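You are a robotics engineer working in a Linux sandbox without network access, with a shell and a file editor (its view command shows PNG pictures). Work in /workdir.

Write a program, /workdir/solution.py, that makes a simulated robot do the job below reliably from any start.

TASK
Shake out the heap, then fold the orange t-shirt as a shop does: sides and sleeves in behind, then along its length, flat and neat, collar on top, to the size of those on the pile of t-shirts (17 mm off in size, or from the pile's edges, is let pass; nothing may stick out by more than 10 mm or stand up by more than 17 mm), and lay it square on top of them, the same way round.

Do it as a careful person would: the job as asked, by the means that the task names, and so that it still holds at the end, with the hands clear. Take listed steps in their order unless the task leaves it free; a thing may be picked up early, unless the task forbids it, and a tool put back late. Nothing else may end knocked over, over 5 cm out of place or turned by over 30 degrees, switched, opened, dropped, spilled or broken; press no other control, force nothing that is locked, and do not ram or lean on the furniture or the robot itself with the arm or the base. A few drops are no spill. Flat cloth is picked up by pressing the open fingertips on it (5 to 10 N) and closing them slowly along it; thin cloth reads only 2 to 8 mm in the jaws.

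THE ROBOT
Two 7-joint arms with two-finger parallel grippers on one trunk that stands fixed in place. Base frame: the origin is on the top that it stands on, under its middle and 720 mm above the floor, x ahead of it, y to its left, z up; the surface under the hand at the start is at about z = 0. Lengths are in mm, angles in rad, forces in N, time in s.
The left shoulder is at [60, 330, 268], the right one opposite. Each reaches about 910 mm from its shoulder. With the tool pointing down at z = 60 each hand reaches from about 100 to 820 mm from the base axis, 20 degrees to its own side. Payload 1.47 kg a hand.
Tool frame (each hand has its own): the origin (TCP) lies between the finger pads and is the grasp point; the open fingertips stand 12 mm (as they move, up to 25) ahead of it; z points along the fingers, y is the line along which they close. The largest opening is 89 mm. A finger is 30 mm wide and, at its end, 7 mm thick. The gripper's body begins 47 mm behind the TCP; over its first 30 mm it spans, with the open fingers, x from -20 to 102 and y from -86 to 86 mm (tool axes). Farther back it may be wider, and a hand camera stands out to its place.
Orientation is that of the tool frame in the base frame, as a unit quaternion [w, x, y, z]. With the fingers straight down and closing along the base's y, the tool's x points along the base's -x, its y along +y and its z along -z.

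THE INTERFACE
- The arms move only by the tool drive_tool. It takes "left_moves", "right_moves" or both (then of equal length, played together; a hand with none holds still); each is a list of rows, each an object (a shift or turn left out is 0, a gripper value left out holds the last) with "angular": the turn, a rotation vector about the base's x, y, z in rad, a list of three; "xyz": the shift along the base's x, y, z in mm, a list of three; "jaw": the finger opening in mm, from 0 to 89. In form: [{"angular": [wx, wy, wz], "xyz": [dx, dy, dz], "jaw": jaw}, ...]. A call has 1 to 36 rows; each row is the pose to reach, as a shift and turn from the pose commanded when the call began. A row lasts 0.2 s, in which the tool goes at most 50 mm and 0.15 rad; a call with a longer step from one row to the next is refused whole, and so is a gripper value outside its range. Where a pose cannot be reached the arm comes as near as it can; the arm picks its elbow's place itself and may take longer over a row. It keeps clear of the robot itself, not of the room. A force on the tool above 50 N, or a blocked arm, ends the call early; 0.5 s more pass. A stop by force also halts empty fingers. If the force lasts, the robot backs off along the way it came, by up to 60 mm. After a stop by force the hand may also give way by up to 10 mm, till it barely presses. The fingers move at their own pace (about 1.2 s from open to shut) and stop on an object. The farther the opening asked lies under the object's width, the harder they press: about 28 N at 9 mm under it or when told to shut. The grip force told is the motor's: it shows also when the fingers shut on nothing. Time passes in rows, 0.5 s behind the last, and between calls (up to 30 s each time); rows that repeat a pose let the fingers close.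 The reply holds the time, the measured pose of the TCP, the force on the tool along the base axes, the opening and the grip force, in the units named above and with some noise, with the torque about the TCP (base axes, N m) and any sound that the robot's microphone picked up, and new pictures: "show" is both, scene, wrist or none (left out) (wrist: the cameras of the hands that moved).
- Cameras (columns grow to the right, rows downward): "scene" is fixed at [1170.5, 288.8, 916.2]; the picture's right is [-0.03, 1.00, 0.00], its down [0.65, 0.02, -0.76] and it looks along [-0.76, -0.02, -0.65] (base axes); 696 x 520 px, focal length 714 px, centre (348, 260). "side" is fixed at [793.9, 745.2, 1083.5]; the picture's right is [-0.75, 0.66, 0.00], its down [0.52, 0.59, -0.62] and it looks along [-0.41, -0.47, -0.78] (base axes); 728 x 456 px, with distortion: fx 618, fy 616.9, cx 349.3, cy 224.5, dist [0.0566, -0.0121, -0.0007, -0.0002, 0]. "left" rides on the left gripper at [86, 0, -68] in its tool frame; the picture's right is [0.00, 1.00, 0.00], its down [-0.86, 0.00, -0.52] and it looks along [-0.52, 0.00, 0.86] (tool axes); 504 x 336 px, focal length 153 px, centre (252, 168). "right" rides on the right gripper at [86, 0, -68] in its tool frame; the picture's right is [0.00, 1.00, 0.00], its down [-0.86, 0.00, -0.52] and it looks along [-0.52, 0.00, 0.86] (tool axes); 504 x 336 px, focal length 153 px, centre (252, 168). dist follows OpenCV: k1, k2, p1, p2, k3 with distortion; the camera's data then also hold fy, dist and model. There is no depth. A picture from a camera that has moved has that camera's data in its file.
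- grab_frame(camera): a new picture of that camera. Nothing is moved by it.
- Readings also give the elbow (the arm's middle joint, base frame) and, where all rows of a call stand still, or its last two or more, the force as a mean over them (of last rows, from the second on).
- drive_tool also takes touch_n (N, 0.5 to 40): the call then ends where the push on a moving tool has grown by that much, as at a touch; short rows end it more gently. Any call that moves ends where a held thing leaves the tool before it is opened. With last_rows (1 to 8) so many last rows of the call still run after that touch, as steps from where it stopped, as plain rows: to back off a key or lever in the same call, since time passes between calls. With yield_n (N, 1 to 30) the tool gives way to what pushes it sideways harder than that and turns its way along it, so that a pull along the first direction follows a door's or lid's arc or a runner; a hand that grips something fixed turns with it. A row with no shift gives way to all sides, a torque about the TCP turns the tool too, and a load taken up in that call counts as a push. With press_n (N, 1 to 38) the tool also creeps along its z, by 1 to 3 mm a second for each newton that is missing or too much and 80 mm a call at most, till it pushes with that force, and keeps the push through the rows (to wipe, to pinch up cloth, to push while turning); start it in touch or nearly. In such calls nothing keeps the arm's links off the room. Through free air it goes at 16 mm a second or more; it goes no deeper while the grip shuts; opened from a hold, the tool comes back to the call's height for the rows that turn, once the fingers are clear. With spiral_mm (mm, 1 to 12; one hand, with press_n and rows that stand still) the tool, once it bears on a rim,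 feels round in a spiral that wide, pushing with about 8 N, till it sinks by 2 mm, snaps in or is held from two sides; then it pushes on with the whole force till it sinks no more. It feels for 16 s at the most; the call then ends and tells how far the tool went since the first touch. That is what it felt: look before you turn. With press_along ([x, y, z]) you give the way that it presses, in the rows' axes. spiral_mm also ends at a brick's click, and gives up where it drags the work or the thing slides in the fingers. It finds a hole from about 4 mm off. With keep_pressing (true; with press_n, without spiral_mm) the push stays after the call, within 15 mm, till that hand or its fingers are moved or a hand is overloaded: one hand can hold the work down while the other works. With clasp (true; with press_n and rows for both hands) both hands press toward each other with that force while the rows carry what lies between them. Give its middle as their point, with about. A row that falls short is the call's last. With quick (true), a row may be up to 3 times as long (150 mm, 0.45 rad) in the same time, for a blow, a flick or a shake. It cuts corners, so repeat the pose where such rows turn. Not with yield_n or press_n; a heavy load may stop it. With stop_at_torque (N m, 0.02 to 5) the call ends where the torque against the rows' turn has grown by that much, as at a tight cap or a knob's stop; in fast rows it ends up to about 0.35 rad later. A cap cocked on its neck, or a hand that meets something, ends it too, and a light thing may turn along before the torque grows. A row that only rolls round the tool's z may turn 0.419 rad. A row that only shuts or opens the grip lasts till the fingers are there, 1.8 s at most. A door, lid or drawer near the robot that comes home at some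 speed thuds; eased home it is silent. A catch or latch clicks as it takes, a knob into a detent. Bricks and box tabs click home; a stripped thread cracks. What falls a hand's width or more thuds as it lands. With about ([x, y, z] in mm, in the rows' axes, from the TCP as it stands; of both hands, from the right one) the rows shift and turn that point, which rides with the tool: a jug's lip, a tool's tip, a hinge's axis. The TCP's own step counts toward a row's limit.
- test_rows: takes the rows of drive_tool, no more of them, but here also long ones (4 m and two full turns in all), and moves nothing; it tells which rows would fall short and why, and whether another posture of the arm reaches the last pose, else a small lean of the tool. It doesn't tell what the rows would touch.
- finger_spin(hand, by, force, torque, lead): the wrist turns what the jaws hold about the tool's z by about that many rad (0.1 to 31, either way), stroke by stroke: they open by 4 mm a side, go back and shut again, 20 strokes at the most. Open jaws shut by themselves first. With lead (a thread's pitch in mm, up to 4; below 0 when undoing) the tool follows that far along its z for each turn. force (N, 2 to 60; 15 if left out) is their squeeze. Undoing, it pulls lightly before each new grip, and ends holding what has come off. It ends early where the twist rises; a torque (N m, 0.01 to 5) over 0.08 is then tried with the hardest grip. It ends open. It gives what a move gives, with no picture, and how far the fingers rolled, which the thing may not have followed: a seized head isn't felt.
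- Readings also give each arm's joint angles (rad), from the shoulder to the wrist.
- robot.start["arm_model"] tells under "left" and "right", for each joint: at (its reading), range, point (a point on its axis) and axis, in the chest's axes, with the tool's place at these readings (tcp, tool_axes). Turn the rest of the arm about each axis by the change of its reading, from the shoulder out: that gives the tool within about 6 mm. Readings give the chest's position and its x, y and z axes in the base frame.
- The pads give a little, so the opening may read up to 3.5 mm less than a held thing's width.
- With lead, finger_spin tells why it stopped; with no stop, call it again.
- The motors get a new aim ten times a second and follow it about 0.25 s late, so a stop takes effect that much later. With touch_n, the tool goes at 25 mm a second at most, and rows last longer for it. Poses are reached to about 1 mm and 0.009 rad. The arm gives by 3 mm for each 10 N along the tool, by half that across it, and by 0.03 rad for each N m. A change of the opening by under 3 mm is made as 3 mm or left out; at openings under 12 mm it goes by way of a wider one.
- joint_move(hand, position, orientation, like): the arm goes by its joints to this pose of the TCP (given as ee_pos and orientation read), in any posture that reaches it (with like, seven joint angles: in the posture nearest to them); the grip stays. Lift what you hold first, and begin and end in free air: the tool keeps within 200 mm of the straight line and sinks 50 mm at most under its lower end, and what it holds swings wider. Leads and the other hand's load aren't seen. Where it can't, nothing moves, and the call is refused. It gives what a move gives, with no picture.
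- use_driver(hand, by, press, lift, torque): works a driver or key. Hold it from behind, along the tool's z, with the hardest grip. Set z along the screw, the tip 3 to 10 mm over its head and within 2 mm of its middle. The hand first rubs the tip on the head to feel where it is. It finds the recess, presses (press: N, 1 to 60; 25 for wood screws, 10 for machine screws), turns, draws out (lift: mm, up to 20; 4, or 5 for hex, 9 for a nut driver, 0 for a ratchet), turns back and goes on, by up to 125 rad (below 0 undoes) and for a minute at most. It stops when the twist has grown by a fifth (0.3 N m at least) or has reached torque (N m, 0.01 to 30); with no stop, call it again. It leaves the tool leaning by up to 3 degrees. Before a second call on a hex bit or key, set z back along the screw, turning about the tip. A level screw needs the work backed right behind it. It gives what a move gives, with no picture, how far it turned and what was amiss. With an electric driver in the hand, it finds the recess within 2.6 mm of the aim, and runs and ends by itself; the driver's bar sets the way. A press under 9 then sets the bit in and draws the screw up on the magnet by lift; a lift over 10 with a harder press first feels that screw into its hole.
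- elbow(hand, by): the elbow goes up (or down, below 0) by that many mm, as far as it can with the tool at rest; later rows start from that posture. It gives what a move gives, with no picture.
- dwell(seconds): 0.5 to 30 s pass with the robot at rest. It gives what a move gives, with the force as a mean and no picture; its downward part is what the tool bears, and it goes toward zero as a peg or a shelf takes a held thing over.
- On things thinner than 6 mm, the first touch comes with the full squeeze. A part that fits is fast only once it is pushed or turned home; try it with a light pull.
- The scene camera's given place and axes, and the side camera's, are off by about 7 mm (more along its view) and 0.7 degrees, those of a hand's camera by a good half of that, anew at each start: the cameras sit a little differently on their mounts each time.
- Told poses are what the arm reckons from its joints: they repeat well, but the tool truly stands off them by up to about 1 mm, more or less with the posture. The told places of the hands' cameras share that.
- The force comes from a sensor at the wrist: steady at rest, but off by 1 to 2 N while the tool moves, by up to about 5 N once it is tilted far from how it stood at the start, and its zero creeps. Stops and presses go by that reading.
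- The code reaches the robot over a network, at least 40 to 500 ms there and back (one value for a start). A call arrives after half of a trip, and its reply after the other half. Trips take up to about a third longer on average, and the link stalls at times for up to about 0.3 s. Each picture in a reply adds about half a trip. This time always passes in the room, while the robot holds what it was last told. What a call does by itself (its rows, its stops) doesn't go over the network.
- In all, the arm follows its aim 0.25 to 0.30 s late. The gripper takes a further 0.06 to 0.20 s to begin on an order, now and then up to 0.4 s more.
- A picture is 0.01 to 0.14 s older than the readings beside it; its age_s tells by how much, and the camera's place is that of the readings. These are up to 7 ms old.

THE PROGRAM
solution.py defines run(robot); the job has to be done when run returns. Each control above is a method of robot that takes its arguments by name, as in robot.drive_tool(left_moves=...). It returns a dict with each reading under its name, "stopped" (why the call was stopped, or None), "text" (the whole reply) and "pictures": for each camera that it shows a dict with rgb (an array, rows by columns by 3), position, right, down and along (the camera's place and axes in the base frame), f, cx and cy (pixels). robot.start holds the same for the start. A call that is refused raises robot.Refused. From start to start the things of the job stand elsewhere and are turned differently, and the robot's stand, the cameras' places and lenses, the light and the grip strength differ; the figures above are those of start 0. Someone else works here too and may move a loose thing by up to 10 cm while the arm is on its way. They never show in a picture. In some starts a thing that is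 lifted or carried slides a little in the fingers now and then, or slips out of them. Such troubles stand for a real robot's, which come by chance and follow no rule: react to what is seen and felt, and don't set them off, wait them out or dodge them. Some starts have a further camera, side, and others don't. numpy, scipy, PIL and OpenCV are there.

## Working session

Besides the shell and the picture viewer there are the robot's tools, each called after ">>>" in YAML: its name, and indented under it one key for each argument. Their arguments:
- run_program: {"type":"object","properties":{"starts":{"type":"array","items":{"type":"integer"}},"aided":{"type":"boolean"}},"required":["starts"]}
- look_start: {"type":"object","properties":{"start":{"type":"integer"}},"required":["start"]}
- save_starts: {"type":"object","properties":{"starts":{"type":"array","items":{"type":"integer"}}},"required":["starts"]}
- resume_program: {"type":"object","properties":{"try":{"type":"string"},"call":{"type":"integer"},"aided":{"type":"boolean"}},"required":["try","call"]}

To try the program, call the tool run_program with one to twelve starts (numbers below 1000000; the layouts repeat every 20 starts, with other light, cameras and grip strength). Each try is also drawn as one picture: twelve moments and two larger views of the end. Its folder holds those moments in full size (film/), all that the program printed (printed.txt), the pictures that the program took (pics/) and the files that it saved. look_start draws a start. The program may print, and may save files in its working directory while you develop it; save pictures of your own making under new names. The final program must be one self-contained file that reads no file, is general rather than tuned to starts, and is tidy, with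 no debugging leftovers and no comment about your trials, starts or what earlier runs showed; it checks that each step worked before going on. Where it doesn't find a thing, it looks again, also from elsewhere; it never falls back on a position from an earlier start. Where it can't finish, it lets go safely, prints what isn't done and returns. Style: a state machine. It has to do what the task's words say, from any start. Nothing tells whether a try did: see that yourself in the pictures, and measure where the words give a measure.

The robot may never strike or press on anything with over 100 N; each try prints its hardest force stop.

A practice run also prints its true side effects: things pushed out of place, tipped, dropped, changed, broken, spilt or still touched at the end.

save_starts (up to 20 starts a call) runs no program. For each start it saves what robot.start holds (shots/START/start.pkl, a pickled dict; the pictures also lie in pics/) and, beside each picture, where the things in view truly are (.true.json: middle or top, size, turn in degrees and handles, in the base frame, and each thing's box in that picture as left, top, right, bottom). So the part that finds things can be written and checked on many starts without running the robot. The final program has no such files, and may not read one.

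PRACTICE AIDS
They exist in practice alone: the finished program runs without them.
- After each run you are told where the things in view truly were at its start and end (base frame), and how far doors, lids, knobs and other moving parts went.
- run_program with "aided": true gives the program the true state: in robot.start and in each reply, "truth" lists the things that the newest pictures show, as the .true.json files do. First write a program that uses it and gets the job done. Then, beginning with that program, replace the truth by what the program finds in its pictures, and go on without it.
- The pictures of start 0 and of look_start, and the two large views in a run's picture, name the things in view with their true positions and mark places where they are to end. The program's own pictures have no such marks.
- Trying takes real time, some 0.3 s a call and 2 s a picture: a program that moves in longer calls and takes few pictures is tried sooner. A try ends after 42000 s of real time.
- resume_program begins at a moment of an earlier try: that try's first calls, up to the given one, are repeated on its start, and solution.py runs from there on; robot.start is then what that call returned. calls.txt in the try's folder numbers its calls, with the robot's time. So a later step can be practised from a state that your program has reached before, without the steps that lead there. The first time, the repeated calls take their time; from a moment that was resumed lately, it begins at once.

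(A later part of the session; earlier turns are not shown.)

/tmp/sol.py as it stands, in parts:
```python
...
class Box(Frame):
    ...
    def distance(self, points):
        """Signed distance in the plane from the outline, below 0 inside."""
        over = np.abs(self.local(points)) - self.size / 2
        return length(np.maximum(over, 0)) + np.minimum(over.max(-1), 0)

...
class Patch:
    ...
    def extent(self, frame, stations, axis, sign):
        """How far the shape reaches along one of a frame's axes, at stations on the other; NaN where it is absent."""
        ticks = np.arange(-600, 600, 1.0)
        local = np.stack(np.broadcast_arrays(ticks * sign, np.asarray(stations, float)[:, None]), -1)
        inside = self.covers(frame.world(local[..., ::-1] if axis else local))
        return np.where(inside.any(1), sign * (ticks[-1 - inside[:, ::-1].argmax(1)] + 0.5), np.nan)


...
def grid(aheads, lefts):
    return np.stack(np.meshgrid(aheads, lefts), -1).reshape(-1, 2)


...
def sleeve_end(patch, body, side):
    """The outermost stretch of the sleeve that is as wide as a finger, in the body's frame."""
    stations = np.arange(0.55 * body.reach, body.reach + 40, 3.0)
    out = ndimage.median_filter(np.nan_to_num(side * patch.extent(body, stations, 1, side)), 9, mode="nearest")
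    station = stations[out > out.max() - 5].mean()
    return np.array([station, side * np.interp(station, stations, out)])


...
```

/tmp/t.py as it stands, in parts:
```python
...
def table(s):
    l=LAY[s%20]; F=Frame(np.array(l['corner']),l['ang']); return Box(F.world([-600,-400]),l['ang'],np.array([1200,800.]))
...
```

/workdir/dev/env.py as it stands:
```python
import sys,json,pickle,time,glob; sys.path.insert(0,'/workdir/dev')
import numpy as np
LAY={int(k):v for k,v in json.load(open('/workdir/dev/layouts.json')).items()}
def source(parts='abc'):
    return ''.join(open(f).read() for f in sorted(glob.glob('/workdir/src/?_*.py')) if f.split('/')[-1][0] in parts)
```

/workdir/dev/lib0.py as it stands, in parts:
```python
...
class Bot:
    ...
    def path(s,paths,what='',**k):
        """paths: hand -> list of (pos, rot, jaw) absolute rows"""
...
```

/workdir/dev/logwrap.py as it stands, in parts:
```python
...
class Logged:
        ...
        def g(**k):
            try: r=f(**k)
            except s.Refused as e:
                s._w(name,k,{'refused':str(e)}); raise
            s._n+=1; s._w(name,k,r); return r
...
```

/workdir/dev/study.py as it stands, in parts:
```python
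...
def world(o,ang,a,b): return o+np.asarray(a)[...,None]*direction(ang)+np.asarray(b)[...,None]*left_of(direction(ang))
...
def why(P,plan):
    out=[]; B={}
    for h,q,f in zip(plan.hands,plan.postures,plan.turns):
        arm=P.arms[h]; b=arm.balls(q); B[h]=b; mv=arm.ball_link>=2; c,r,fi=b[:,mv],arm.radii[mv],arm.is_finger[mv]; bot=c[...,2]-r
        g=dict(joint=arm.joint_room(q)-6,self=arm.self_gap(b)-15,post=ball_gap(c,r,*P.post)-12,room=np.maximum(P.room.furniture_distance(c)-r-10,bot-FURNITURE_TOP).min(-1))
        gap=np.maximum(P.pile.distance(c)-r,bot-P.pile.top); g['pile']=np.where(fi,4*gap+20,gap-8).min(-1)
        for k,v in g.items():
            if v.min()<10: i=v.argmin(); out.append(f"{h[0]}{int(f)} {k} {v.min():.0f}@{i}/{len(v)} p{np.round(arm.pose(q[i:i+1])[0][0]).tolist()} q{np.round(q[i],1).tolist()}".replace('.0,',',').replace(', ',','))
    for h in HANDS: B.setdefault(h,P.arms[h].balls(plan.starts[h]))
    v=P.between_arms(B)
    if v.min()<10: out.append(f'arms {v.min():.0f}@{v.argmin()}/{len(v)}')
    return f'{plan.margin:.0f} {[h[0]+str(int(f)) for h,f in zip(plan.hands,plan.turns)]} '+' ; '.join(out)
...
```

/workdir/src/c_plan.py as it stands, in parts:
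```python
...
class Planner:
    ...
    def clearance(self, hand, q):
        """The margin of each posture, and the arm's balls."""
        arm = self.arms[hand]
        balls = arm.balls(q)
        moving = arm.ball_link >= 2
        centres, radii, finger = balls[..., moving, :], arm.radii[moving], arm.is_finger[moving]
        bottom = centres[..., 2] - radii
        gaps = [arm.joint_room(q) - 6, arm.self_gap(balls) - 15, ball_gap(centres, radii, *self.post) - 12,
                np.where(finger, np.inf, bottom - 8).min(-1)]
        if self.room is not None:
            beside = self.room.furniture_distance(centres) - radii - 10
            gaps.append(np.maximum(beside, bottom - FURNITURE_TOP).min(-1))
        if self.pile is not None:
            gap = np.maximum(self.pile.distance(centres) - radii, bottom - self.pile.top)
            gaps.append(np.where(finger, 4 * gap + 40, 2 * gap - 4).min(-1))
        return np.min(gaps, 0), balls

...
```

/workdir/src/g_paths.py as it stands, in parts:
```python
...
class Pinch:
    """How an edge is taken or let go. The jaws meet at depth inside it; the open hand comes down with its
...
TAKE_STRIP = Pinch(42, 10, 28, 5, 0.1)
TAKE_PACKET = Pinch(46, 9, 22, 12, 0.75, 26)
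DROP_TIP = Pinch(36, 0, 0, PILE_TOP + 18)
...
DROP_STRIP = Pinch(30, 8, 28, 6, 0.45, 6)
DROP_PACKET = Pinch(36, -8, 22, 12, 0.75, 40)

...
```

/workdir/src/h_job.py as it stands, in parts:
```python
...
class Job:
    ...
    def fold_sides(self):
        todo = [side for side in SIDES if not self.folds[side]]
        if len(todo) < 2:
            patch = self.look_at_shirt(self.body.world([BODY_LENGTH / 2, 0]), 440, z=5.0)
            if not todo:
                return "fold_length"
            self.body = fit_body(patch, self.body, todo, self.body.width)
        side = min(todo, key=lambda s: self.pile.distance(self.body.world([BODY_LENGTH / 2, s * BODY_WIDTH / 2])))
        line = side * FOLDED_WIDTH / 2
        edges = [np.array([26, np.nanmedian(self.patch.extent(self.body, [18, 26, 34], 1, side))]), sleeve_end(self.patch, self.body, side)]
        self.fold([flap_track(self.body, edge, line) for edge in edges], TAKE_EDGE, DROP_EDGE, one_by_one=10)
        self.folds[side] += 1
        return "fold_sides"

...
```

```bash
cd /workdir; python3 - <<'E'
import sys; sys.path.insert(0,'dev'); from ed import sub
sub('/workdir/dev/study.py',"g['pile']=np.where(fi,4*gap+20,gap-8).min(-1)","g['pile']=np.where(fi,4*gap+40,2*gap-4).min(-1); g['table']=np.where(fi,np.inf,2*bot-4).min(-1)")
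sub('c_plan.py','np.where(finger, np.inf, bottom - 8)','np.where(finger, np.inf, 2 * bottom - 4)')
sub('g_paths.py','Pinch(46, 9, 22, 12, 0.75, 26)','Pinch(46, 9, 22, 12, 0.62, 26)')
sub('g_paths.py','Pinch(36, -8, 22, 12, 0.75, 40)','Pinch(36, -8, 22, 12, 0.6, 40)')
sub('h_job.py','''        edges = [np.array([26, np.nanmedian(self.patch.extent(self.body, [18, 26, 34], 1, side))]), sleeve_end(self.patch, self.body, side)]
''','''        stations = np.arange(34, 120, 4.0)
        inside = self.eyes.room.table.distance(self.body.world(grid(stations, [side * self.body.width / 2]))) < -16
        station = stations[np.argmax(inside)]
        edges = [np.array([station, np.nanmedian(self.patch.extent(self.body, station + np.array([-8, 0, 8]), 1, side))]),
                 sleeve_end(self.patch, self.body, side)]
''')
E
export OMP_NUM_THREADS=1 OPENBLAS_NUM_THREADS=1; python3 /tmp/q.py 1 5 14 10 > /tmp/a.txt & python3 /tmp/q.py 13 2 0 4 > /tmp/b.txt; wait; cat /tmp/a.txt /tmp/b.txt | cut -c1-330
```

```text
1 shake [485. 171.] 228 left_far False 20 ['l3', 'r3']  [3.1 3.1]
   down spread [578. -84.] 144 13 ['l0', 'r3'] 
     cost 213.0
     fold [526.  16.] 156 213 [-58, -80, -112, -176] lay 10.0
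     fold [578. -84.] 144 213 [-53, -91, -333, -323] lay 10.0
     fold [495.  74.] 168 237 [-177, -206, -214, -215] lay -23.0
   time 7 27
5 shake [371. 148.] 216 left_far False 1 ['l0', 'r3'] l0 post 1@33/37 p[13,124,87.0] q[1.3,-0.6,0.6,2.9,0.3,1,2.1] [0.  3.1]
   down spread [ 638. -144.] 144 33 ['l0', 'r3'] 
     cost 276.0
     fold [  91. -238.] 54 229 [-65, -178, -231, -255] lay -57.0
     fold [136. -43.] 54 268 [-212, -172, -141, -147] lay -47.0
     fold [ 638. -144.] 144 276 [-166, -314, -251, -243] lay 10.0
   time 7 33
14 shake [481. 100.] 222 left_far False 37 ['l3', 'r3']  [3.1 3.1]
   down spread [533. -54.] 144 32 ['l0', 'r3'] 
     cost 292.0
     fold [503. -84.] 144 276 [-69, -177, -230, -315] lay -6.0
     fold [533. -54.] 144 292 [-91, -65, -119, -351] lay 10.0
     fold [162. 159.] 324 334 [-121, -153, -215, -301] lay -12.0
   time 9 31
10 shake [413. 226.] 234 left_far False 20 ['l3', 'r3']  [3.1 3.1]
   down spread [561. -35.] 150 22 ['l0', 'r3'] 
     cost 182.0
     fold [561. -35.] 150 182 [-53, -81, -128, -303] lay 10.0
     fold [496.  31.] 156 186 [-68, -62, -88, -121] lay -4.0
     fold [495.  74.] 168 228 [-178, -207, -213, -215] lay -23.0
   time 5 23
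13 shake [520. 255.] 180 left_far False 38 ['l0', 'r3']  [0.  3.1]
   down spread [446. 365.] 258 -1 ['l0', 'r3'] l0 post -1@24/41 p[214,-56,446.0] q[-0.8,-0.9,0.9,1.5,0.8,2.1,0.3]
     cost 278.0
     fold [534. 112.] 162 162 [-102, -64, -269, -310] lay 24.0
     fold [200.  46.] 348 170 [-253, -220, -122, -213] lay 43.0
     fold [206.  -6.] 66 183 [-44, -59, -115, -152] lay -26.0
   time 7 28
2 shake [ 300. -195.] 30 left_far True 12 ['l0', 'r0']  [ 0.  -0.7]
   down spread [ 147. -249.] 36 -21 ['l3', 'r3'] arms -21@41/43
     cost 105.0
     fold [ 147. -249.] 36 105 [-74, -90, -249, -304] lay 37.0
     fold [347. 104.] 288 189 [-35, -34, -44, -133] lay -50.0
     fold [101. 128.] 342 189 [-142, -144, -207, -196] lay -58.0
   time 7 31
0 shake [415. 375.] 270 left_far True 13 ['l0', 'r3']  [0.  3.1]
   up spread [ 220. -205.] 90 1 ['l0', 'r0'] arms 1@10/41
     cost 271.0
     fold [ 220. -205.] 90 271 [-164, -119, -191, -219] lay 10.0
     fold [ 265. -205.] 90 288 [-128, -106, -120, -130] lay 10.0
     fold [155. -26.] 60 298 [-100, -102, -105, -107] lay -51.0
   time 10 27
4 shake [466. 190.] 222 left_far False 32 ['l3', 'r3']  [3.1 3.1]
   down spread [526.   1.] 156 7 ['l0', 'r3'] r3 post 7@23/40 p[49,61,446.0] q[0.8,-0.3,0.6,1.6,0.2,1.7,0.3]
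     cost 230.0
     fold [496.  31.] 156 208 [-67, -67, -113, -150] lay -4.0
     fold [526.   1.] 156 230 [-95, -149, -195, -219] lay 21.0
     fold [533.  -9.] 144 256 [-150, -71, -99, -364] lay 58.0
   time 6 25
```

```bash
cd /workdir; wc -l src/*.py dev/*.py; cat src/a_head.py src/b_arm.py src/c_plan.py
```

```text
    92 src/a_head.py
   134 src/b_arm.py
   228 src/c_plan.py
   307 src/d_see.py
   169 src/e_move.py
   106 src/f_shape.py
   218 src/g_paths.py
   259 src/h_job.py
    39 dev/caps.py
     2 dev/e0.py
    13 dev/e1.py
    74 dev/e2.py
    49 dev/e3.py
     3 dev/ed.py
     5 dev/env.py
    22 dev/geo.py
    15 dev/kin.py
    28 dev/layouts.py
    94 dev/lib0.py
    24 dev/logwrap.py
   223 dev/mock.py
    15 dev/mont.py
     8 dev/says.py
    24 dev/showlog.py
    48 dev/study.py
    37 dev/trace.py
  2236 total
"""Shakes out the orange t-shirt, folds it as a shop does and lays it on the pile.

Lengths are in mm, angles in rad, forces in N, all in the robot's base frame.
"""
import itertools
from dataclasses import dataclass, field

import cv2
import numpy as np
from scipy import ndimage
from scipy.optimize import least_squares, minimize
from scipy.spatial.transform import Rotation

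HANDS = ("left", "right")
UP = np.array([0.0, 0.0, 1.0])


class Setback(Exception):
    """A step did not work out; the state machine looks again and carries on from what it sees."""


# ---------------------------------------------------------------- plane geometry

def unit(v):
    v = np.asarray(v, float)
    return v / np.maximum(np.linalg.norm(v, axis=-1, keepdims=True), 1e-9)


def heading(v):
    v = np.asarray(v, float)
    return np.arctan2(v[..., 1], v[..., 0])


def direction(angle):
    return np.stack([np.cos(angle), np.sin(angle)], -1)


def left_of(v):
    v = np.asarray(v, float)
    return np.stack([-v[..., 1], v[..., 0]], -1)


def wrap(angle, period=2 * np.pi):
    return (angle + period / 2) % period - period / 2


def length(v):
    return np.linalg.norm(v, axis=-1)


def at_height(xy, z):
    xy = np.asarray(xy, float)[..., :2]
    return np.concatenate([xy, np.broadcast_to(z, xy.shape[:-1])[..., None]], -1)


@dataclass
class Frame:
    """A place on the table with a forward direction; local points are (ahead, to the left)."""
    origin: np.ndarray
    angle: float

    @property
    def ahead(self):
        return direction(self.angle)

    @property
    def left(self):
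        return left_of(self.ahead)

    def world(self, local):
        local = np.asarray(local, float)
        return self.origin + local[..., :1] * self.ahead + local[..., 1:2] * self.left

    def local(self, points):
        offset = np.asarray(points, float)[..., :2] - self.origin
        return np.stack([offset @ self.ahead, offset @ self.left], -1)


@dataclass
class Box(Frame):
    """A rectangle about its origin, up to a height."""
    size: np.ndarray = None
    top: float = 0.0

    def distance(self, points):
        """Signed distance in the plane from the outline, below 0 inside."""
        over = np.abs(self.local(points)) - self.size / 2
        return length(np.maximum(over, 0)) + np.minimum(over.max(-1), 0)

    def corners(self):
        return self.world(np.array([[1, 1], [1, -1], [-1, -1], [-1, 1]]) * self.size / 2)


# ---------------------------------------------------------------- the arms' shape and reach

# (link, from, to, radius) with all joints at zero; from the shoulder, y toward the robot's middle
LINK_CAPSULES = [
    (0, (0, 0, -225), (0, 0, -110), 48), (1, (0, 0, -60), (0, 0, -60), 50), (1, (0, -12, 0), (0, 30, 0), 50),
    (2, (0, 76, 0), (0, 70, 95), 43), (2, (0, 30, 130), (0, 0, 190), 44),
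    (3, (10, 0, 245), (52, 0, 293), 45),
    (4, (52, -62, 293), (-15, -55, 365), 40), (4, (-25, -15, 410), (-25, 0, 460), 42),
    (5, (-25, -20, 500), (-25, -58, 545), 38), (5, (-25, -68, 590), (-25, -66, 635), 38),
    (6, (-25, 0, 635), (-60, 0, 630), 44), (6, (-101, 0, 622), (-101, 0, 735), 45)]
# (centre in the tool frame, radius), with the fingers half open
HAND_BALLS = [((0, 22, -85), 42), ((0, -22, -85), 42), ((-26, 0, -92), 28), ((48, 0, -100), 26), ((81, 0, -76), 26),
              ((0, 46, -45), 24), ((0, -46, -45), 24), ((0, 16, 6), 17), ((0, -16, 6), 17)]
POST_BALLS = ([((0, 0, 15), 46)] + [((x, 0, 60), 38) for x in (18, -30, -85)]
              + [((-48, 0, z), 26) for z in range(100, 900, 40)])
JOINT_MM = 200.0     # what a radian of room at a joint's limit counts as, in mm of clearance


def rotation_vectors(matrices):
    return Rotation.from_matrix(matrices.reshape(-1, 3, 3)).as_rotvec().reshape(matrices.shape[:-1])


def rotation_matrices(vectors):
    return Rotation.from_rotvec(vectors.reshape(-1, 3)).as_matrix().reshape(vectors.shape + (3,))


def ball_gap(centres, radii, others, other_radii):
    """The smallest gap between two sets of balls; leading axes are broadcast."""
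    squares = ((centres ** 2).sum(-1)[..., :, None] + (others ** 2).sum(-1)[..., None, :]
               - 2 * centres @ np.swapaxes(others, -1, -2))
    return (np.sqrt(np.maximum(squares, 0)) - radii[:, None] - other_radii).min((-1, -2))


class Arm:
    """Kinematics of one arm for many postures at once."""

    def __init__(self, start, hand):
        model, chest = start["arm_model"][hand], np.array(start["chest position"], float)
        axes = np.array(start["chest axes"], float)
        self.limits = np.array(model["range"], float)
        self._set(np.array(model["point"]) @ axes + chest, np.array(model["axis"]) @ axes,
                  np.array(model["tcp"]) @ axes + chest, (np.array(model["tool_axes"]) @ axes).T)
        turns, shifts = self._links(-np.array([model["at"]], float))
        self._set(*(part[0] for part in self._geometry(turns, shifts)))
        self.shoulder = self.points[0]
        inward = np.array([1, -np.sign(self.shoulder[1]), 1])
        balls = []
        for link, a, b, radius in LINK_CAPSULES:
            count = int(np.ceil(length(np.subtract(b, a)) / (1.3 * radius))) + 1
            balls += [(link, self.shoulder + p * inward, radius) for p in np.linspace(a, b, count)]
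        balls += [(7, self.tcp + self.tool @ centre, radius) for centre, radius in HAND_BALLS]
        self.ball_link, self.ball_centre, self.radii = (np.array(part) for part in zip(*balls))
        self.is_finger = np.arange(len(balls)) >= len(balls) - 2

    def _set(self, points, axes, tcp, tool):
        self.points, self.axes, self.tcp = points, unit(axes), tcp
        self.tool = Rotation.from_matrix(tool).as_matrix()
        self.cross = np.cross(np.eye(3)[None], self.axes[:, None])

    def _links(self, q):
        turns, shifts = np.empty((len(q), 8, 3, 3)), np.zeros((len(q), 8, 3))
        turns[:, 0] = np.eye(3)
        own = (np.eye(3) + np.sin(q)[..., None, None] * self.cross
               + (1 - np.cos(q))[..., None, None] * (self.cross @ self.cross))
        for i in range(7):
            turns[:, i + 1] = turns[:, i] @ own[:, i]
            shifts[:, i + 1] = shifts[:, i] + (turns[:, i] - turns[:, i + 1]) @ self.points[i]
        return turns, shifts

    def _geometry(self, turns, shifts):
        points = np.einsum("nkij,kj->nki", turns[:, :7], self.points) + shifts[:, :7]
        axes = np.einsum("nkij,kj->nki", turns[:, :7], self.axes)
        return points, axes, turns[:, 7] @ self.tcp + shifts[:, 7], turns[:, 7] @ self.tool

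    def pose(self, q):
        return self._geometry(*self._links(q))[2:]

    def balls(self, q):
        turns, shifts = self._links(q.reshape(-1, 7))
        centres = np.einsum("nkij,kj->nki", turns[:, self.ball_link], self.ball_centre) + shifts[:, self.ball_link]
        return centres.reshape(q.shape[:-1] + centres.shape[1:])

    def step(self, q, position, turn, rounds=2):
        """The postures that the controller reaches from q, and by how many mm they miss."""
        for i in range(rounds + 1):
            points, axes, tcp, tool = self._geometry(*self._links(q))
            miss = turn @ np.swapaxes(tool, 1, 2)
            error = np.concatenate([(position - tcp) / 1000, np.stack(
                [miss[:, 2, 1] - miss[:, 1, 2], miss[:, 0, 2] - miss[:, 2, 0], miss[:, 1, 0] - miss[:, 0, 1]], 1) / 2], 1)
            if i == rounds:
                return q, 1000 * length(error[:, :3]) + 150 * length(error[:, 3:])
            jacobian = np.concatenate([np.cross(axes, tcp[:, None] - points) / 1000, axes], 2)
            gram = np.swapaxes(jacobian, 1, 2) @ jacobian + 1e-4 * np.eye(6)
            change = (jacobian @ np.linalg.solve(gram, error[..., None]))[..., 0]
            q = q + change * np.minimum(1, 0.6 / np.maximum(np.abs(change).max(1, keepdims=True), 1e-9))

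    def posture(self, position, turn):
        """Elbow-up postures with the arm in one upright plane, and by how many mm they miss."""
        upper, fore, hand = np.diff([self.points[1], self.points[3], self.points[5], self.tcp], axis=0)[:, ::2]
        wrist = position - turn[:, :, 2] * hand[1] - self.shoulder
        azimuth = heading(wrist)
        lean = np.arctan2((turn[:, :2, 2] * direction(azimuth)).sum(1), -turn[:, 2, 2])
        out, up = length(wrist[:, :2]) + hand[0] * np.cos(lean), wrist[:, 2] + hand[0] * np.sin(lean)
        a, b = length(upper), length(fore)
        bend = np.arccos(np.clip((out ** 2 + up ** 2 - a * a - b * b) / (2 * a * b), -0.95, 0.99))
        q = np.zeros((len(position), 7))
        q[:, 0] = azimuth * self.axes[0, 2]
        q[:, 1] = np.arctan2(out, up) - np.arctan2(b * np.sin(bend), a + b * np.cos(bend)) - np.arctan2(*upper)
        q[:, 3] = bend + np.arctan2(*upper) - np.arctan2(*fore)
        q[:, 5] = np.pi - lean - q[:, 1] - q[:, 3]
        roll = np.swapaxes(self.pose(q)[1], 1, 2) @ turn
        q[:, 6] = heading(roll[:, :2, 0]) * (self.axes[6] @ self.tool[:, 2])
        return self.step(q, position, turn, 4)

    def follow(self, positions, turns, q=None):
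        """The postures along paths (paths by steps by ...), and each path's worst miss."""
        q, worst = self.posture(positions[:, 0], turns[:, 0]) if q is None else (np.tile(q, (len(positions), 1)), 0)
        postures = []
        for i in range(positions.shape[1]):
            q, miss = self.step(q, positions[:, i], turns[:, i])
            worst = np.maximum(worst, miss)
            postures.append(q)
        return np.stack(postures, 1), worst

    def joint_room(self, q):
        """Room to the joints' limits and to the stretched elbow, in mm of clearance."""
        room = np.minimum(q - self.limits[:, 0], self.limits[:, 1] - q).min(-1)
        return JOINT_MM * np.minimum(room, q[..., 3] - 0.6)

    def self_gap(self, balls):
        near, far = self.ball_link <= 2, self.ball_link >= 6
        return ball_gap(balls[..., near, :], self.radii[near], balls[..., far, :], self.radii[far])


# ---------------------------------------------------------------- planning of hand paths
# A track is an array of key poses, each [x, y, z of the fingertips, heading of the closing line,
# lean of the fingers along that line and across it, 1 where the hand is in the air and may lean any way].

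TIP = 25.0               # from the TCP to the half-shut fingertips
FINGER_WIDTH = 30.0
FURNITURE_TOP = 320.0    # the arms stay above this wherever the floor is not seen beside the table
SAFE = 0.0               # margins are in mm beyond the clearance that is asked for
AMPLE = 25.0


def other_hand(hand):
    return HANDS[1 - HANDS.index(hand)]


def worth(margin):
    """Clearance is worth having up to a point, and lacking it costs dearly."""
    return np.where(margin < SAFE, 3 * margin - 20, 0.6 * np.minimum(margin, AMPLE))


def key(xy, z, closing, lean=0.0, pitch=0.0, free=0.0):
    xy = np.asarray(xy, float)
    return np.stack(np.broadcast_arrays(xy[..., 0], xy[..., 1], z, closing, lean, pitch, free), -1).astype(float)


def track(*keys):
    return np.stack(np.broadcast_arrays(*keys), -2)


def raised(keys, by):
    return keys + by * np.eye(7)[2]


def subdivide(keys, counts):
    parts = [keys[..., i, None, :] + (keys[..., i + 1, None, :] - keys[..., i, None, :])
             * (np.arange(1, n + 1) / n)[:, None] for i, n in enumerate(counts)]
    return np.concatenate([keys[..., :1, :]] + parts, -2)


def steps_between(keys, mm, rad):
    change = np.diff(keys, axis=-2)
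    need = np.maximum(length(change[..., :3]) / mm, length(change[..., 3:6]) / rad)
    return np.maximum(np.ceil(need.max(tuple(range(need.ndim - 1))) - 1e-6), 1).astype(int)


def tool_poses(arm, keys):
    """TCP positions and orientations for key poses, leaning as far as the arm's reach asks for."""
    offset = keys[..., :2] - arm.shoulder[:2]
    radial, closing = unit(offset), direction(keys[..., 3])
    across = left_of(closing)
    wished = keys[..., 4:5] * closing + keys[..., 5:6] * across
    leans = np.linspace(-0.9, 1.2, 43)
    out = length(offset)[..., None] - 272 * np.sin(leans) - 76 * np.cos(leans)
    up = keys[..., 2:3] + 272 * np.cos(leans) - 76 * np.sin(leans) - arm.shoulder[2]
    span = np.hypot(out, up)
    extra = leans - (wished * radial).sum(-1, keepdims=True)
    strain = np.maximum(np.maximum(span - 615, 195 - span), np.maximum(130 - out, 0)) + 25 * np.abs(extra)
    weight = np.exp(strain.min(-1, keepdims=True) - strain)
    need = (weight * extra).sum(-1) / weight.sum(-1)
    share = (radial * across).sum(-1)
    pitch = np.clip(need * share / np.maximum(share ** 2, 0.3), -0.5, 0.5)
    free = keys[..., 6:7]
    lean = wished + (1 - free) * pitch[..., None] * across + free * need[..., None] * radial
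    upright = np.stack([at_height(across, 0), at_height(closing, 0), np.broadcast_to(-UP, keys[..., :3].shape)], -1)
    turns = rotation_matrices(at_height(-left_of(lean), 0)) @ upright
    corner_drop = np.abs(turns[..., 2, 0]) * FINGER_WIDTH / 2
    return keys[..., :3] - TIP * turns[..., 2] + corner_drop[..., None] * UP, turns


def turned(keys, by):
    """The same fingertip path and lean with the hand turned about the upright."""
    by = np.asarray(by)[..., None]
    keys = keys + by * np.eye(7)[3]
    keys[..., 4:6] = keys[..., 4:6] * np.cos(by) - left_of(keys[..., 4:6]) * np.sin(by)
    return keys


def leaning_apart(tracks):
    """Hands that work close together point at each other a little, which keeps the wrists apart."""
    tracks = [t.copy() for t in tracks]
    for own, other in itertools.permutations(tracks, 2):
        toward = other[..., :2] - own[..., :2]
        lean = np.clip((200 - length(toward)) / 300, 0, 0.25)
        own[..., 5] += lean * (unit(toward) * left_of(direction(own[..., 3]))).sum(-1)
    return tracks


@dataclass
class Plan:
    """For each track: which hand follows it, by how much that hand is turned, and its postures;
    starts holds the postures in which both arms begin."""
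    margin: float
    score: float
    hands: tuple
    turns: tuple
    starts: dict
    postures: tuple

    def keys(self, tracks):
        return {hand: turned(t, turn) for hand, turn, t in zip(self.hands, self.turns, leaning_apart(tracks))}


class Planner:
    """Rates paths by their clearance from the room, the pile and the robot itself."""

    def __init__(self, start):
        self.arms = {hand: Arm(start, hand) for hand in HANDS}
        self.post = np.array([c for c, _ in POST_BALLS], float), np.array([r for _, r in POST_BALLS], float)
        self.room = None
        self.pile = None
        self.rests = {hand: self._rest_postures(hand) for hand in HANDS}

    def clearance(self, hand, q):
        """The margin of each posture, and the arm's balls."""
        arm = self.arms[hand]
        balls = arm.balls(q)
        moving = arm.ball_link >= 2
        centres, radii, finger = balls[..., moving, :], arm.radii[moving], arm.is_finger[moving]
        bottom = centres[..., 2] - radii
        gaps = [arm.joint_room(q) - 6, arm.self_gap(balls) - 15, ball_gap(centres, radii, *self.post) - 12,
                np.where(finger, np.inf, 2 * bottom - 4).min(-1)]
        if self.room is not None:
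            beside = self.room.furniture_distance(centres) - radii - 10
            gaps.append(np.maximum(beside, bottom - FURNITURE_TOP).min(-1))
        if self.pile is not None:
            gap = np.maximum(self.pile.distance(centres) - radii, bottom - self.pile.top)
            gaps.append(np.where(finger, 4 * gap + 40, 2 * gap - 4).min(-1))
        return np.min(gaps, 0), balls

    def between_arms(self, balls):
        return ball_gap(balls["left"], self.arms["left"].radii, balls["right"], self.arms["right"].radii) - 10

    def rate(self, hand, keys, counts, q=None):
        """Margins, postures and balls for a batch of tracks that one hand is to follow."""
        arm = self.arms[hand]
        positions, turns = tool_poses(arm, subdivide(keys, counts))
        postures, miss = arm.follow(positions, turns, q)
        margins, balls = self.clearance(hand, postures)
        return np.minimum(margins.min(1), np.where(miss > 3, -miss, np.inf)), postures, balls

    def plans(self, tracks, skews=(0.0,), halves=(0.0, np.pi), orders=None, coarse=False):
        """The best plan for each of a batch of jobs; tracks holds one or two arrays (jobs by keys by 7).

        The hands may swap tracks, face either way and close askew by any of skews.
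        """
        tracks, jobs = leaning_apart(tracks), len(tracks[0])
        counts = steps_between(np.array(tracks), *((130, 0.6) if coarse else (60, 0.3)))
        turns = np.array([skew + half for skew in skews for half in halves])
        options = [[] for _ in range(jobs)]
        for hands in orders or itertools.permutations(HANDS, len(tracks)):
            rated = [self.rate(hand, np.concatenate([turned(t, turn) for turn in turns]), counts)
                     for hand, t in zip(hands, tracks)]
            for choice in itertools.product(range(len(turns)), repeat=len(tracks)):
                for job in range(jobs):
                    parts = [[part[c * jobs + job] for part in r] for c, r in zip(choice, rated)]
                    cost = sum(12 * abs(wrap(turns[c], np.pi)) + 0.5 * abs(p[1][0, 6]) for c, p in zip(choice, parts))
                    options[job].append((min(p[0] for p in parts), cost, hands, turns[list(choice)], parts))
        return [self._best_option(found) for found in options]

    def _best_option(self, options):
        best = None
        for margin, cost, hands, turns, parts in sorted(options, key=lambda o: o[1] - worth(o[0])):
            if best is not None and worth(margin) - cost <= best.score:
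                break
            balls, starts = ({hand: part[i] for hand, part in zip(hands, parts)} for i in (2, 1))
            starts = {hand: postures[0] for hand, postures in starts.items()}
            if len(hands) == 2:
                gap = self.between_arms(balls).min()
            else:
                idle = other_hand(hands[0])
                gaps = self.between_arms({**balls, idle: self.arms[idle].balls(self.rests[idle])[:, None]}).min(1)
                rest = np.argmax(np.minimum(gaps, 2 * AMPLE))
                gap, starts[idle] = gaps[rest], self.rests[idle][rest]
            margin = min(margin, gap)
            if best is None or worth(margin) - cost > best.score:
                best = Plan(margin, worth(margin) - cost, hands, tuple(turns), starts, tuple(part[1] for part in parts))
        return best

    def best_plan(self, jobs, costs=0.0, **freedom):
        """The best of several jobs, each a list of tracks: its number and its plan."""
        plans = self.plans([np.array(role) for role in zip(*jobs)], **freedom)
        best = int(np.argmax([plan.score for plan in plans] - np.asarray(costs)))
        return best, plans[best]

    def posture(self, hand, keys):
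        return self.arms[hand].posture(*tool_poses(self.arms[hand], keys))[0]

    def lookout(self, hand, radius=380, inward=0.2, z=440, turn=0.3, pitch=0.4):
        """A high pose from which the hand's camera overlooks the table."""
        shoulder = self.arms[hand].shoulder[:2]
        side = -np.sign(shoulder[1])
        return key(shoulder + radius * direction(side * inward), z, side * (inward + turn) - np.pi / 2, pitch=pitch, free=1)

    def _rest_postures(self, hand):
        return self.posture(hand, np.array([self.lookout(hand), self.lookout(hand, 380, -0.45, 450, 0.9, 0.3),
                                            self.lookout(hand, 270, -0.1, 560, 0.3, 0.2), self.lookout(hand, 420, -1.1, 480, 0.9, 0.3)]))

    def route(self, now, goals):
        """Legs (hand, posture) that take the arms, one at a time, to their goals; and the route's margin."""
        known = {}

        def leg_margin(hand, start, end, other):
            name = hand, start.tobytes(), end.tobytes(), other.tobytes()
            if name not in known:
                postures = np.linspace(start, end, 14)
                margins, balls = self.clearance(hand, postures)
                heights = self.arms[hand].pose(postures)[0][:, 2]
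                gaps = self.between_arms({hand: balls, other_hand(hand): self.arms[other_hand(hand)].balls(other)})
                margins = np.minimum(margins, gaps)
                known[name] = min(margins.min() - min(margins[0], 0), heights.min() - min(*heights[[0, -1]], 170) + 35)
            return known[name]

        best = -np.inf, None, None
        for detours in sorted(itertools.product(range(5), repeat=2), key=np.count_nonzero):
            for first, then in itertools.product(itertools.permutations(HANDS), repeat=2):
                steps = [(hand, self.rests[hand][i - 1]) for hand, i in zip(first, detours) if i]
                state, legs, margin = dict(now), [], AMPLE
                for hand, end in steps + [(hand, goals[hand]) for hand in then]:
                    if np.abs(end - state[hand]).max() > 0.03:
                        margin = min(margin, leg_margin(hand, state[hand], end, state[other_hand(hand)]))
                        state[hand] = end
                        legs.append((hand, end))
                best = max(best, (worth(margin) - 4 * len(legs), margin, legs), key=lambda route: route[0])
            if best[1] > AMPLE / 2:
                break
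        return best[2], best[1]
```

```bash
cd /workdir; cat src/g_paths.py
```

```text
# ---------------------------------------------------------------- paths for handling cloth
# Every track begins with the four keys that take an edge and ends with the four that let it go.

GIVE = 3.2               # how far below a surface the hand aims so as to press on it
FOLDED_WIDTH = 183.0
FOLD_ALLOWANCE = 6.0     # the cloth that the rounding of a fold takes up
TIPS_HANG, TIPS_SPAN = 300.0, 390.0    # of a shirt that is held by its sleeves
SHAKE_HEIGHT = 520.0
DRAGS = (0.0, 70.0, 140.0, 200.0)
SKEWS = (0.0, -0.4, 0.4)
HEM_SHORT = 16.0         # the hem is laid this far short of the neck's points, level with the shoulders


@dataclass(frozen=True)
class Pinch:
    """How an edge is taken or let go. The jaws meet at depth inside it; the open hand comes down with its
    middle at start and first slides on by tuck. With a lean, the outer finger is the lower one."""
    opening: float
    start: float
    depth: float
    thickness: float
    lean: float = 0.0
    tuck: float = 0.0

    def keys(self, edge, inward, base=0.0, free=0.0):
        half, rise = self.opening / 2, np.sin(self.lean)
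        z_open = base + max(self.thickness - half * rise, (half + 7) * rise) - GIVE
        z_shut = base + max(self.thickness * np.cos(self.lean), (7 + self.thickness / 2) * rise) - GIVE
        down, slid, shut = (key(edge + inside * direction(inward), z, inward, self.lean, free=free) for inside, z in (
            (self.start, z_open), (self.start + self.tuck, z_open), (self.depth, z_shut)))
        return [key(down[..., :2], base + HOVER, inward, self.lean / 2, free=1), down, slid, shut]

    def release_keys(self, edge, inward, closing, base):
        """The keys in reverse, with the hand facing the way that is nearest to closing."""
        half_turns = np.pi * np.round((closing - inward) / np.pi)
        return [turned(keys, half_turns) for keys in self.keys(edge, inward, base + GIVE, free=1)[::-1]]


TAKE_TIP = Pinch(44, 28, 28, 4)
TAKE_EDGE = Pinch(36, 8, 24, 2.5)
TAKE_STRIP = Pinch(42, 10, 28, 5, 0.1)
TAKE_PACKET = Pinch(46, 9, 22, 12, 0.62, 26)
DROP_TIP = Pinch(36, 0, 0, PILE_TOP + 18)
DROP_EDGE = Pinch(28, 6, 24, 4, 0.45, 6)
DROP_STRIP = Pinch(30, 8, 28, 6, 0.45, 6)
DROP_PACKET = Pinch(36, -8, 22, 12, 0.6, 40)


def fold_track(take, drop, edge, goal, base, drag=0.0):
    """An edge is drawn back by drag and then carried over to the goal, which is drawn back with it."""
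    inward = heading(goal - edge)
    back = -drag * direction(inward)
    height = 0.85 * (length(goal - edge) / 2 - take.depth) + 8
    return track(*take.keys(edge, inward), key(edge + back + take.depth * direction(inward), 12 + drag / 7, inward, free=drag > 0),
                 key((edge + goal) / 2 + back, height, inward, free=np.clip(height / 150, 0, 1)),
                 *drop.release_keys(goal + back, inward + np.pi, inward, base))


def hang_tracks(take, drop, edges, inwards, toward, goals, trailing, hang, lead, base=0.0, way=0):
    """Lifts cloth by one grip, or by two (the left hand's first), till it hangs, and lays it down again so that
    it trails from the goals. One hand lays it the other side up, and turns by way whole turns more than it must."""
    if len(edges) == 2:
        before, after = (wrap(heading(pair[0] - pair[1]) - np.pi / 2) for pair in (edges, goals))
        turn = after - before
    else:
        turn = wrap(trailing + np.pi - inwards[0]) + 2 * np.pi * way
    taken = [take.keys(edge, inward) for edge, inward in zip(edges, inwards)]
    lifted = [keys[-1][..., :2] + 0.5 * hang * direction(toward) for keys in taken]
    run_up = [goal + (hang + drop.depth + lead) * direction(trailing) for goal in goals]
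    middle = (np.mean(lifted, 0) + np.mean(run_up, 0) + np.mean(goals, 0)) / 3
    tracks = []
    for keys, inward, goal, up, begin in zip(taken, inwards, goals, lifted, run_up):
        first, last = up - np.mean(lifted, 0), begin - np.mean(run_up, 0)
        midway = (length(first) + length(last))[..., None] / 2 * direction(heading(first) + turn / 2)
        tracks.append(track(*keys, key(up, 0.75 * hang, inward, free=1),
                            key(middle + midway, base + 1.1 * hang + 50, inward + turn / 2, free=1),
                            key(begin, base + hang + 5, inward + turn, free=1),
                            *drop.release_keys(goal, trailing, inward + turn, base)))
    return tracks


def tips_tracks(tips, inwards, place, span=TIPS_SPAN):
    """From two tips of the heap to a lay that leaves the hem at the place's origin."""
    goals = place.world([TIPS_HANG, span / 2]), place.world([TIPS_HANG, -span / 2])
    swap = goals[0][..., 1:] < goals[1][..., 1:]
    goals = np.where(swap, goals[1], goals[0]), np.where(swap, goals[0], goals[1])
    tracks = hang_tracks(TAKE_TIP, DROP_TIP, tips, inwards, heading(place.origin - np.mean(tips, 0)), goals,
                         place.angle + np.pi, TIPS_HANG, 20)
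    for keys in tracks:
        keys[..., 4, :3] = keys[..., 3, :3] + 220 * UP
        keys[..., 5, 2] = SHAKE_HEIGHT
        keys[..., 7:, 3:] = keys[..., 6:7, 3:]
    return tracks


def hem_tracks(grips, inward, place, sides):
    """From the hem's corners (the left hand's first) to a lay with these on the given sides of the place."""
    half = length(grips[0] - grips[1]) / 2
    return hang_tracks(TAKE_EDGE, DROP_EDGE, grips, (inward, inward), inward,
                       [place.world([0, side * half]) for side in sides], place.angle, BODY_LENGTH - TAKE_EDGE.depth, 20)


def flap_track(body, edge, line):
    """Folds a point of a side edge over the line; both are given in the body's frame."""
    goal = [min(edge[0], BODY_LENGTH - 85), 2 * line - edge[1] + np.sign(line) * FOLD_ALLOWANCE]
    return fold_track(TAKE_EDGE, DROP_EDGE, body.world(edge), body.world(goal), 6)


def hem_over_tracks(strip, hems, reach, drag):
    """Folds the two points of the hem, given in the strip's frame, up to the shoulders."""
    return [fold_track(TAKE_STRIP, DROP_STRIP, strip.world(hem), strip.world([reach - HEM_SHORT, hem[1]]), 14, drag) for hem in hems]


def stack_jobs(packet, pile, grips, inward):
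    """The ways to turn the packet over onto the pile by these grips, which are given in its frame."""
    jobs = []
    for order, way in ([(grips, 0), (grips[::-1], 0)] if len(grips) == 2 else [(grips, way) for way in (0, -1, 1)]):
        jobs.append(hang_tracks(TAKE_PACKET, DROP_PACKET, [packet.world(grip) for grip in order], [packet.angle + inward] * len(order),
                                packet.angle + inward, [pile.world(np.multiply(grip, [1, -1])) for grip in order],
                                pile.angle + inward, packet.size[0] - TAKE_PACKET.depth, 10, PILE_TOP, way))
    return jobs


def packet_grips(size):
    """Where the packet is taken, in its frame, and the way in from there."""
    return [[-size[0] / 2, 0.0]], 0.0


class Places:
    """Rates the places on the table where the shirt might lie, as frames at the middle of its hem."""

    def __init__(self, planner):
        self.planner, self.folding = planner, None
        x, y, angle = np.meshgrid(np.arange(160, 560, 15.0), np.arange(-330, 331, 15.0), np.radians(np.arange(0, 360, 6.0)))
        self.all = Frame(np.stack([x.ravel(), y.ravel()], 1), angle.ravel())

    def _intrusions(self, places, points):
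        """How far these points of the shirt lie on the pile, beyond the table, and against the robot."""
        points = Frame(places.origin[:, None], places.angle[:, None]).world(points)
        feet = [(arm.shoulder[:2], 66) for arm in self.planner.arms.values()] + [(np.array([5.0, 0.0]), 50)]
        robot = np.max([radius - length(points - centre) for centre, radius in feet], 0)
        return np.array([-self.planner.pile.distance(points), self.planner.room.table.distance(points), robot]).max(-1)

    def _shortlist(self, reach, parts, count):
        """The places at which the parts (points, room that they need, weights) lie best; and what they cost."""
        places = Frame(self.all.origin - reach / 2 * self.all.ahead, self.all.angle)
        cost = sum(np.array(weights) @ np.maximum(self._intrusions(places, points) + room, 0) for points, room, weights in parts)
        chosen, crowded = [], cost.copy()
        for _ in range(count):
            chosen.append(np.argmin(crowded))
            apart = np.hypot(length(self.all.origin - self.all.origin[chosen[-1]]), 200 * wrap(places.angle - places.angle[chosen[-1]]))
            crowded += 25 * np.exp(-(apart / 40) ** 2) + 1e3 * (apart == 0)
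        return Frame(places.origin[chosen], places.angle[chosen]), cost[chosen]

    def scores(self, tracks, **freedom):
        return np.array([plan.score for plan in self.planner.plans(tracks, coarse=True, **freedom)])

    def _choose(self, places, batches, rough_skews, skews):
        """The best place with its tracks and plan, from batches of (tracks for all places, their costs)."""
        jobs = [job for tracks, _ in batches for job in zip(*tracks)]
        costs = np.concatenate([cost for _, cost in batches])
        rough = np.concatenate([self.scores(tracks, orders=[HANDS], skews=rough_skews) for tracks, _ in batches])
        few = np.argsort(costs - rough)[:8]
        best, plan = self.planner.best_plan([jobs[i] for i in few], costs[few], orders=[HANDS], skews=skews)
        place = few[best] % len(places.angle)
        return Frame(places.origin[place], places.angle[place]), jobs[few[best]], plan

    def plan_shaking(self, tips, inwards):
        """The right hand rather takes the tip that lies more to the right and, of two in line, the farther one."""
        places, costs = self.for_shaking()
        batches = [(tips_tracks(tips[::order], inwards[::order], places), costs - 15 * order * unit(tips[0] - tips[1]) @ direction(1.8))
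                   for order in (1, -1)]
        return self._choose(places, batches, (0.0, np.pi / 2), (0.0, -0.7, 0.7, np.pi / 2))

    def plan_spreading(self, grips, inward, face_up):
        """Lays the shirt face down at a place for folding; grips are the hem's left and right corners."""
        self.folding = self.folding or self.for_folding()
        places, costs = self.folding
        sides = np.array(SIDES) * (-1 if face_up else 1)
        return self._choose(places, [(hem_tracks(grips[::order], inward, places, sides[::order]), costs) for order in (1, -1)], (0.0,), SKEWS)

    def for_shaking(self):
        """Places at which the shirt can trail from its sleeves and be taken up by its hem."""
        half = BODY_WIDTH / 2
        places, cost = self._shortlist(TIPS_HANG, [
            (grid([-25, 30, 60], [-half - 10, -80, 0, 80, half + 10]), 15, (1, 1, 1)),
            (grid(np.linspace(60, TIPS_HANG, 5), np.linspace(-half, half, 5)), 0, (0.7, 0.3, 0.5)),
            (grid([TIPS_HANG], [-TIPS_SPAN / 2, TIPS_SPAN / 2]), 10, (0.3, 0.3, 1))], 60)
        taking = [track(*TAKE_EDGE.keys(places.world([20, side * (half - 20)]), places.angle)) for side in SIDES]
        return places, cost - self.scores(taking)

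    def for_folding(self):
        """Places at which the shirt can be laid out, folded and taken to the pile."""
        half, line, along = BODY_WIDTH / 2, FOLDED_WIDTH / 2, np.linspace(0, BODY_LENGTH, 12)
        flap_grips = np.array([[60, half], [0.8 * BODY_LENGTH, half + 60]])
        places, cost = self._shortlist(BODY_LENGTH, [
            (grid(along, [-line, -30, 30, line]), 8, (1, 1, 1)),
            (grid(0.95 * along, [-half, half]), 0, (0.25, 0.25, 1)),
            (np.vstack([flap_grips, flap_grips * [1, -1]]), 12, (1, 1, 1)),
            (grid([300, 360, 420], [-225, 225]), 0, (0.15, 0.15, 0.2))], 70)
        scores = []
        for side in SIDES:
            flaps = [flap_track(places, grip * [1, side], side * line) for grip in flap_grips]
            scores.append(np.maximum(self.scores(flaps), np.minimum(*(self.scores([flap]) for flap in flaps)) - 10))
        scores.append(np.max([self.length_scores(places, BODY_LENGTH, drag) for drag in DRAGS], 0))
        return places, cost - np.minimum(scores, 8).sum(0)

    def length_scores(self, strips, reach, drag):
        """How well strips at these places are drawn back by drag, folded along their length and stacked."""
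        size = np.array([(reach + HEM_SHORT) / 2, FOLDED_WIDTH])
        packet = Box(strips.world([reach - drag - size[0] / 2, 0]), strips.angle, size)
        hems = [[0.0, side * (FOLDED_WIDTH / 2 - 20)] for side in SIDES]
        stacking = np.max([self.scores(job, orders=[HANDS] if len(job) == 2 else None)
                           for job in stack_jobs(packet, self.planner.pile, *packet_grips(size))], 0)
        beside = grid(np.array([0, 80, 160]) - drag, [-FOLDED_WIDTH / 2, FOLDED_WIDTH / 2])
        return (np.minimum(self.scores(hem_over_tracks(strips, hems, reach, drag)), stacking) - 0.03 * drag
                - np.array([1, 0.3, 1]) @ np.maximum(self._intrusions(strips, beside), 0))
```

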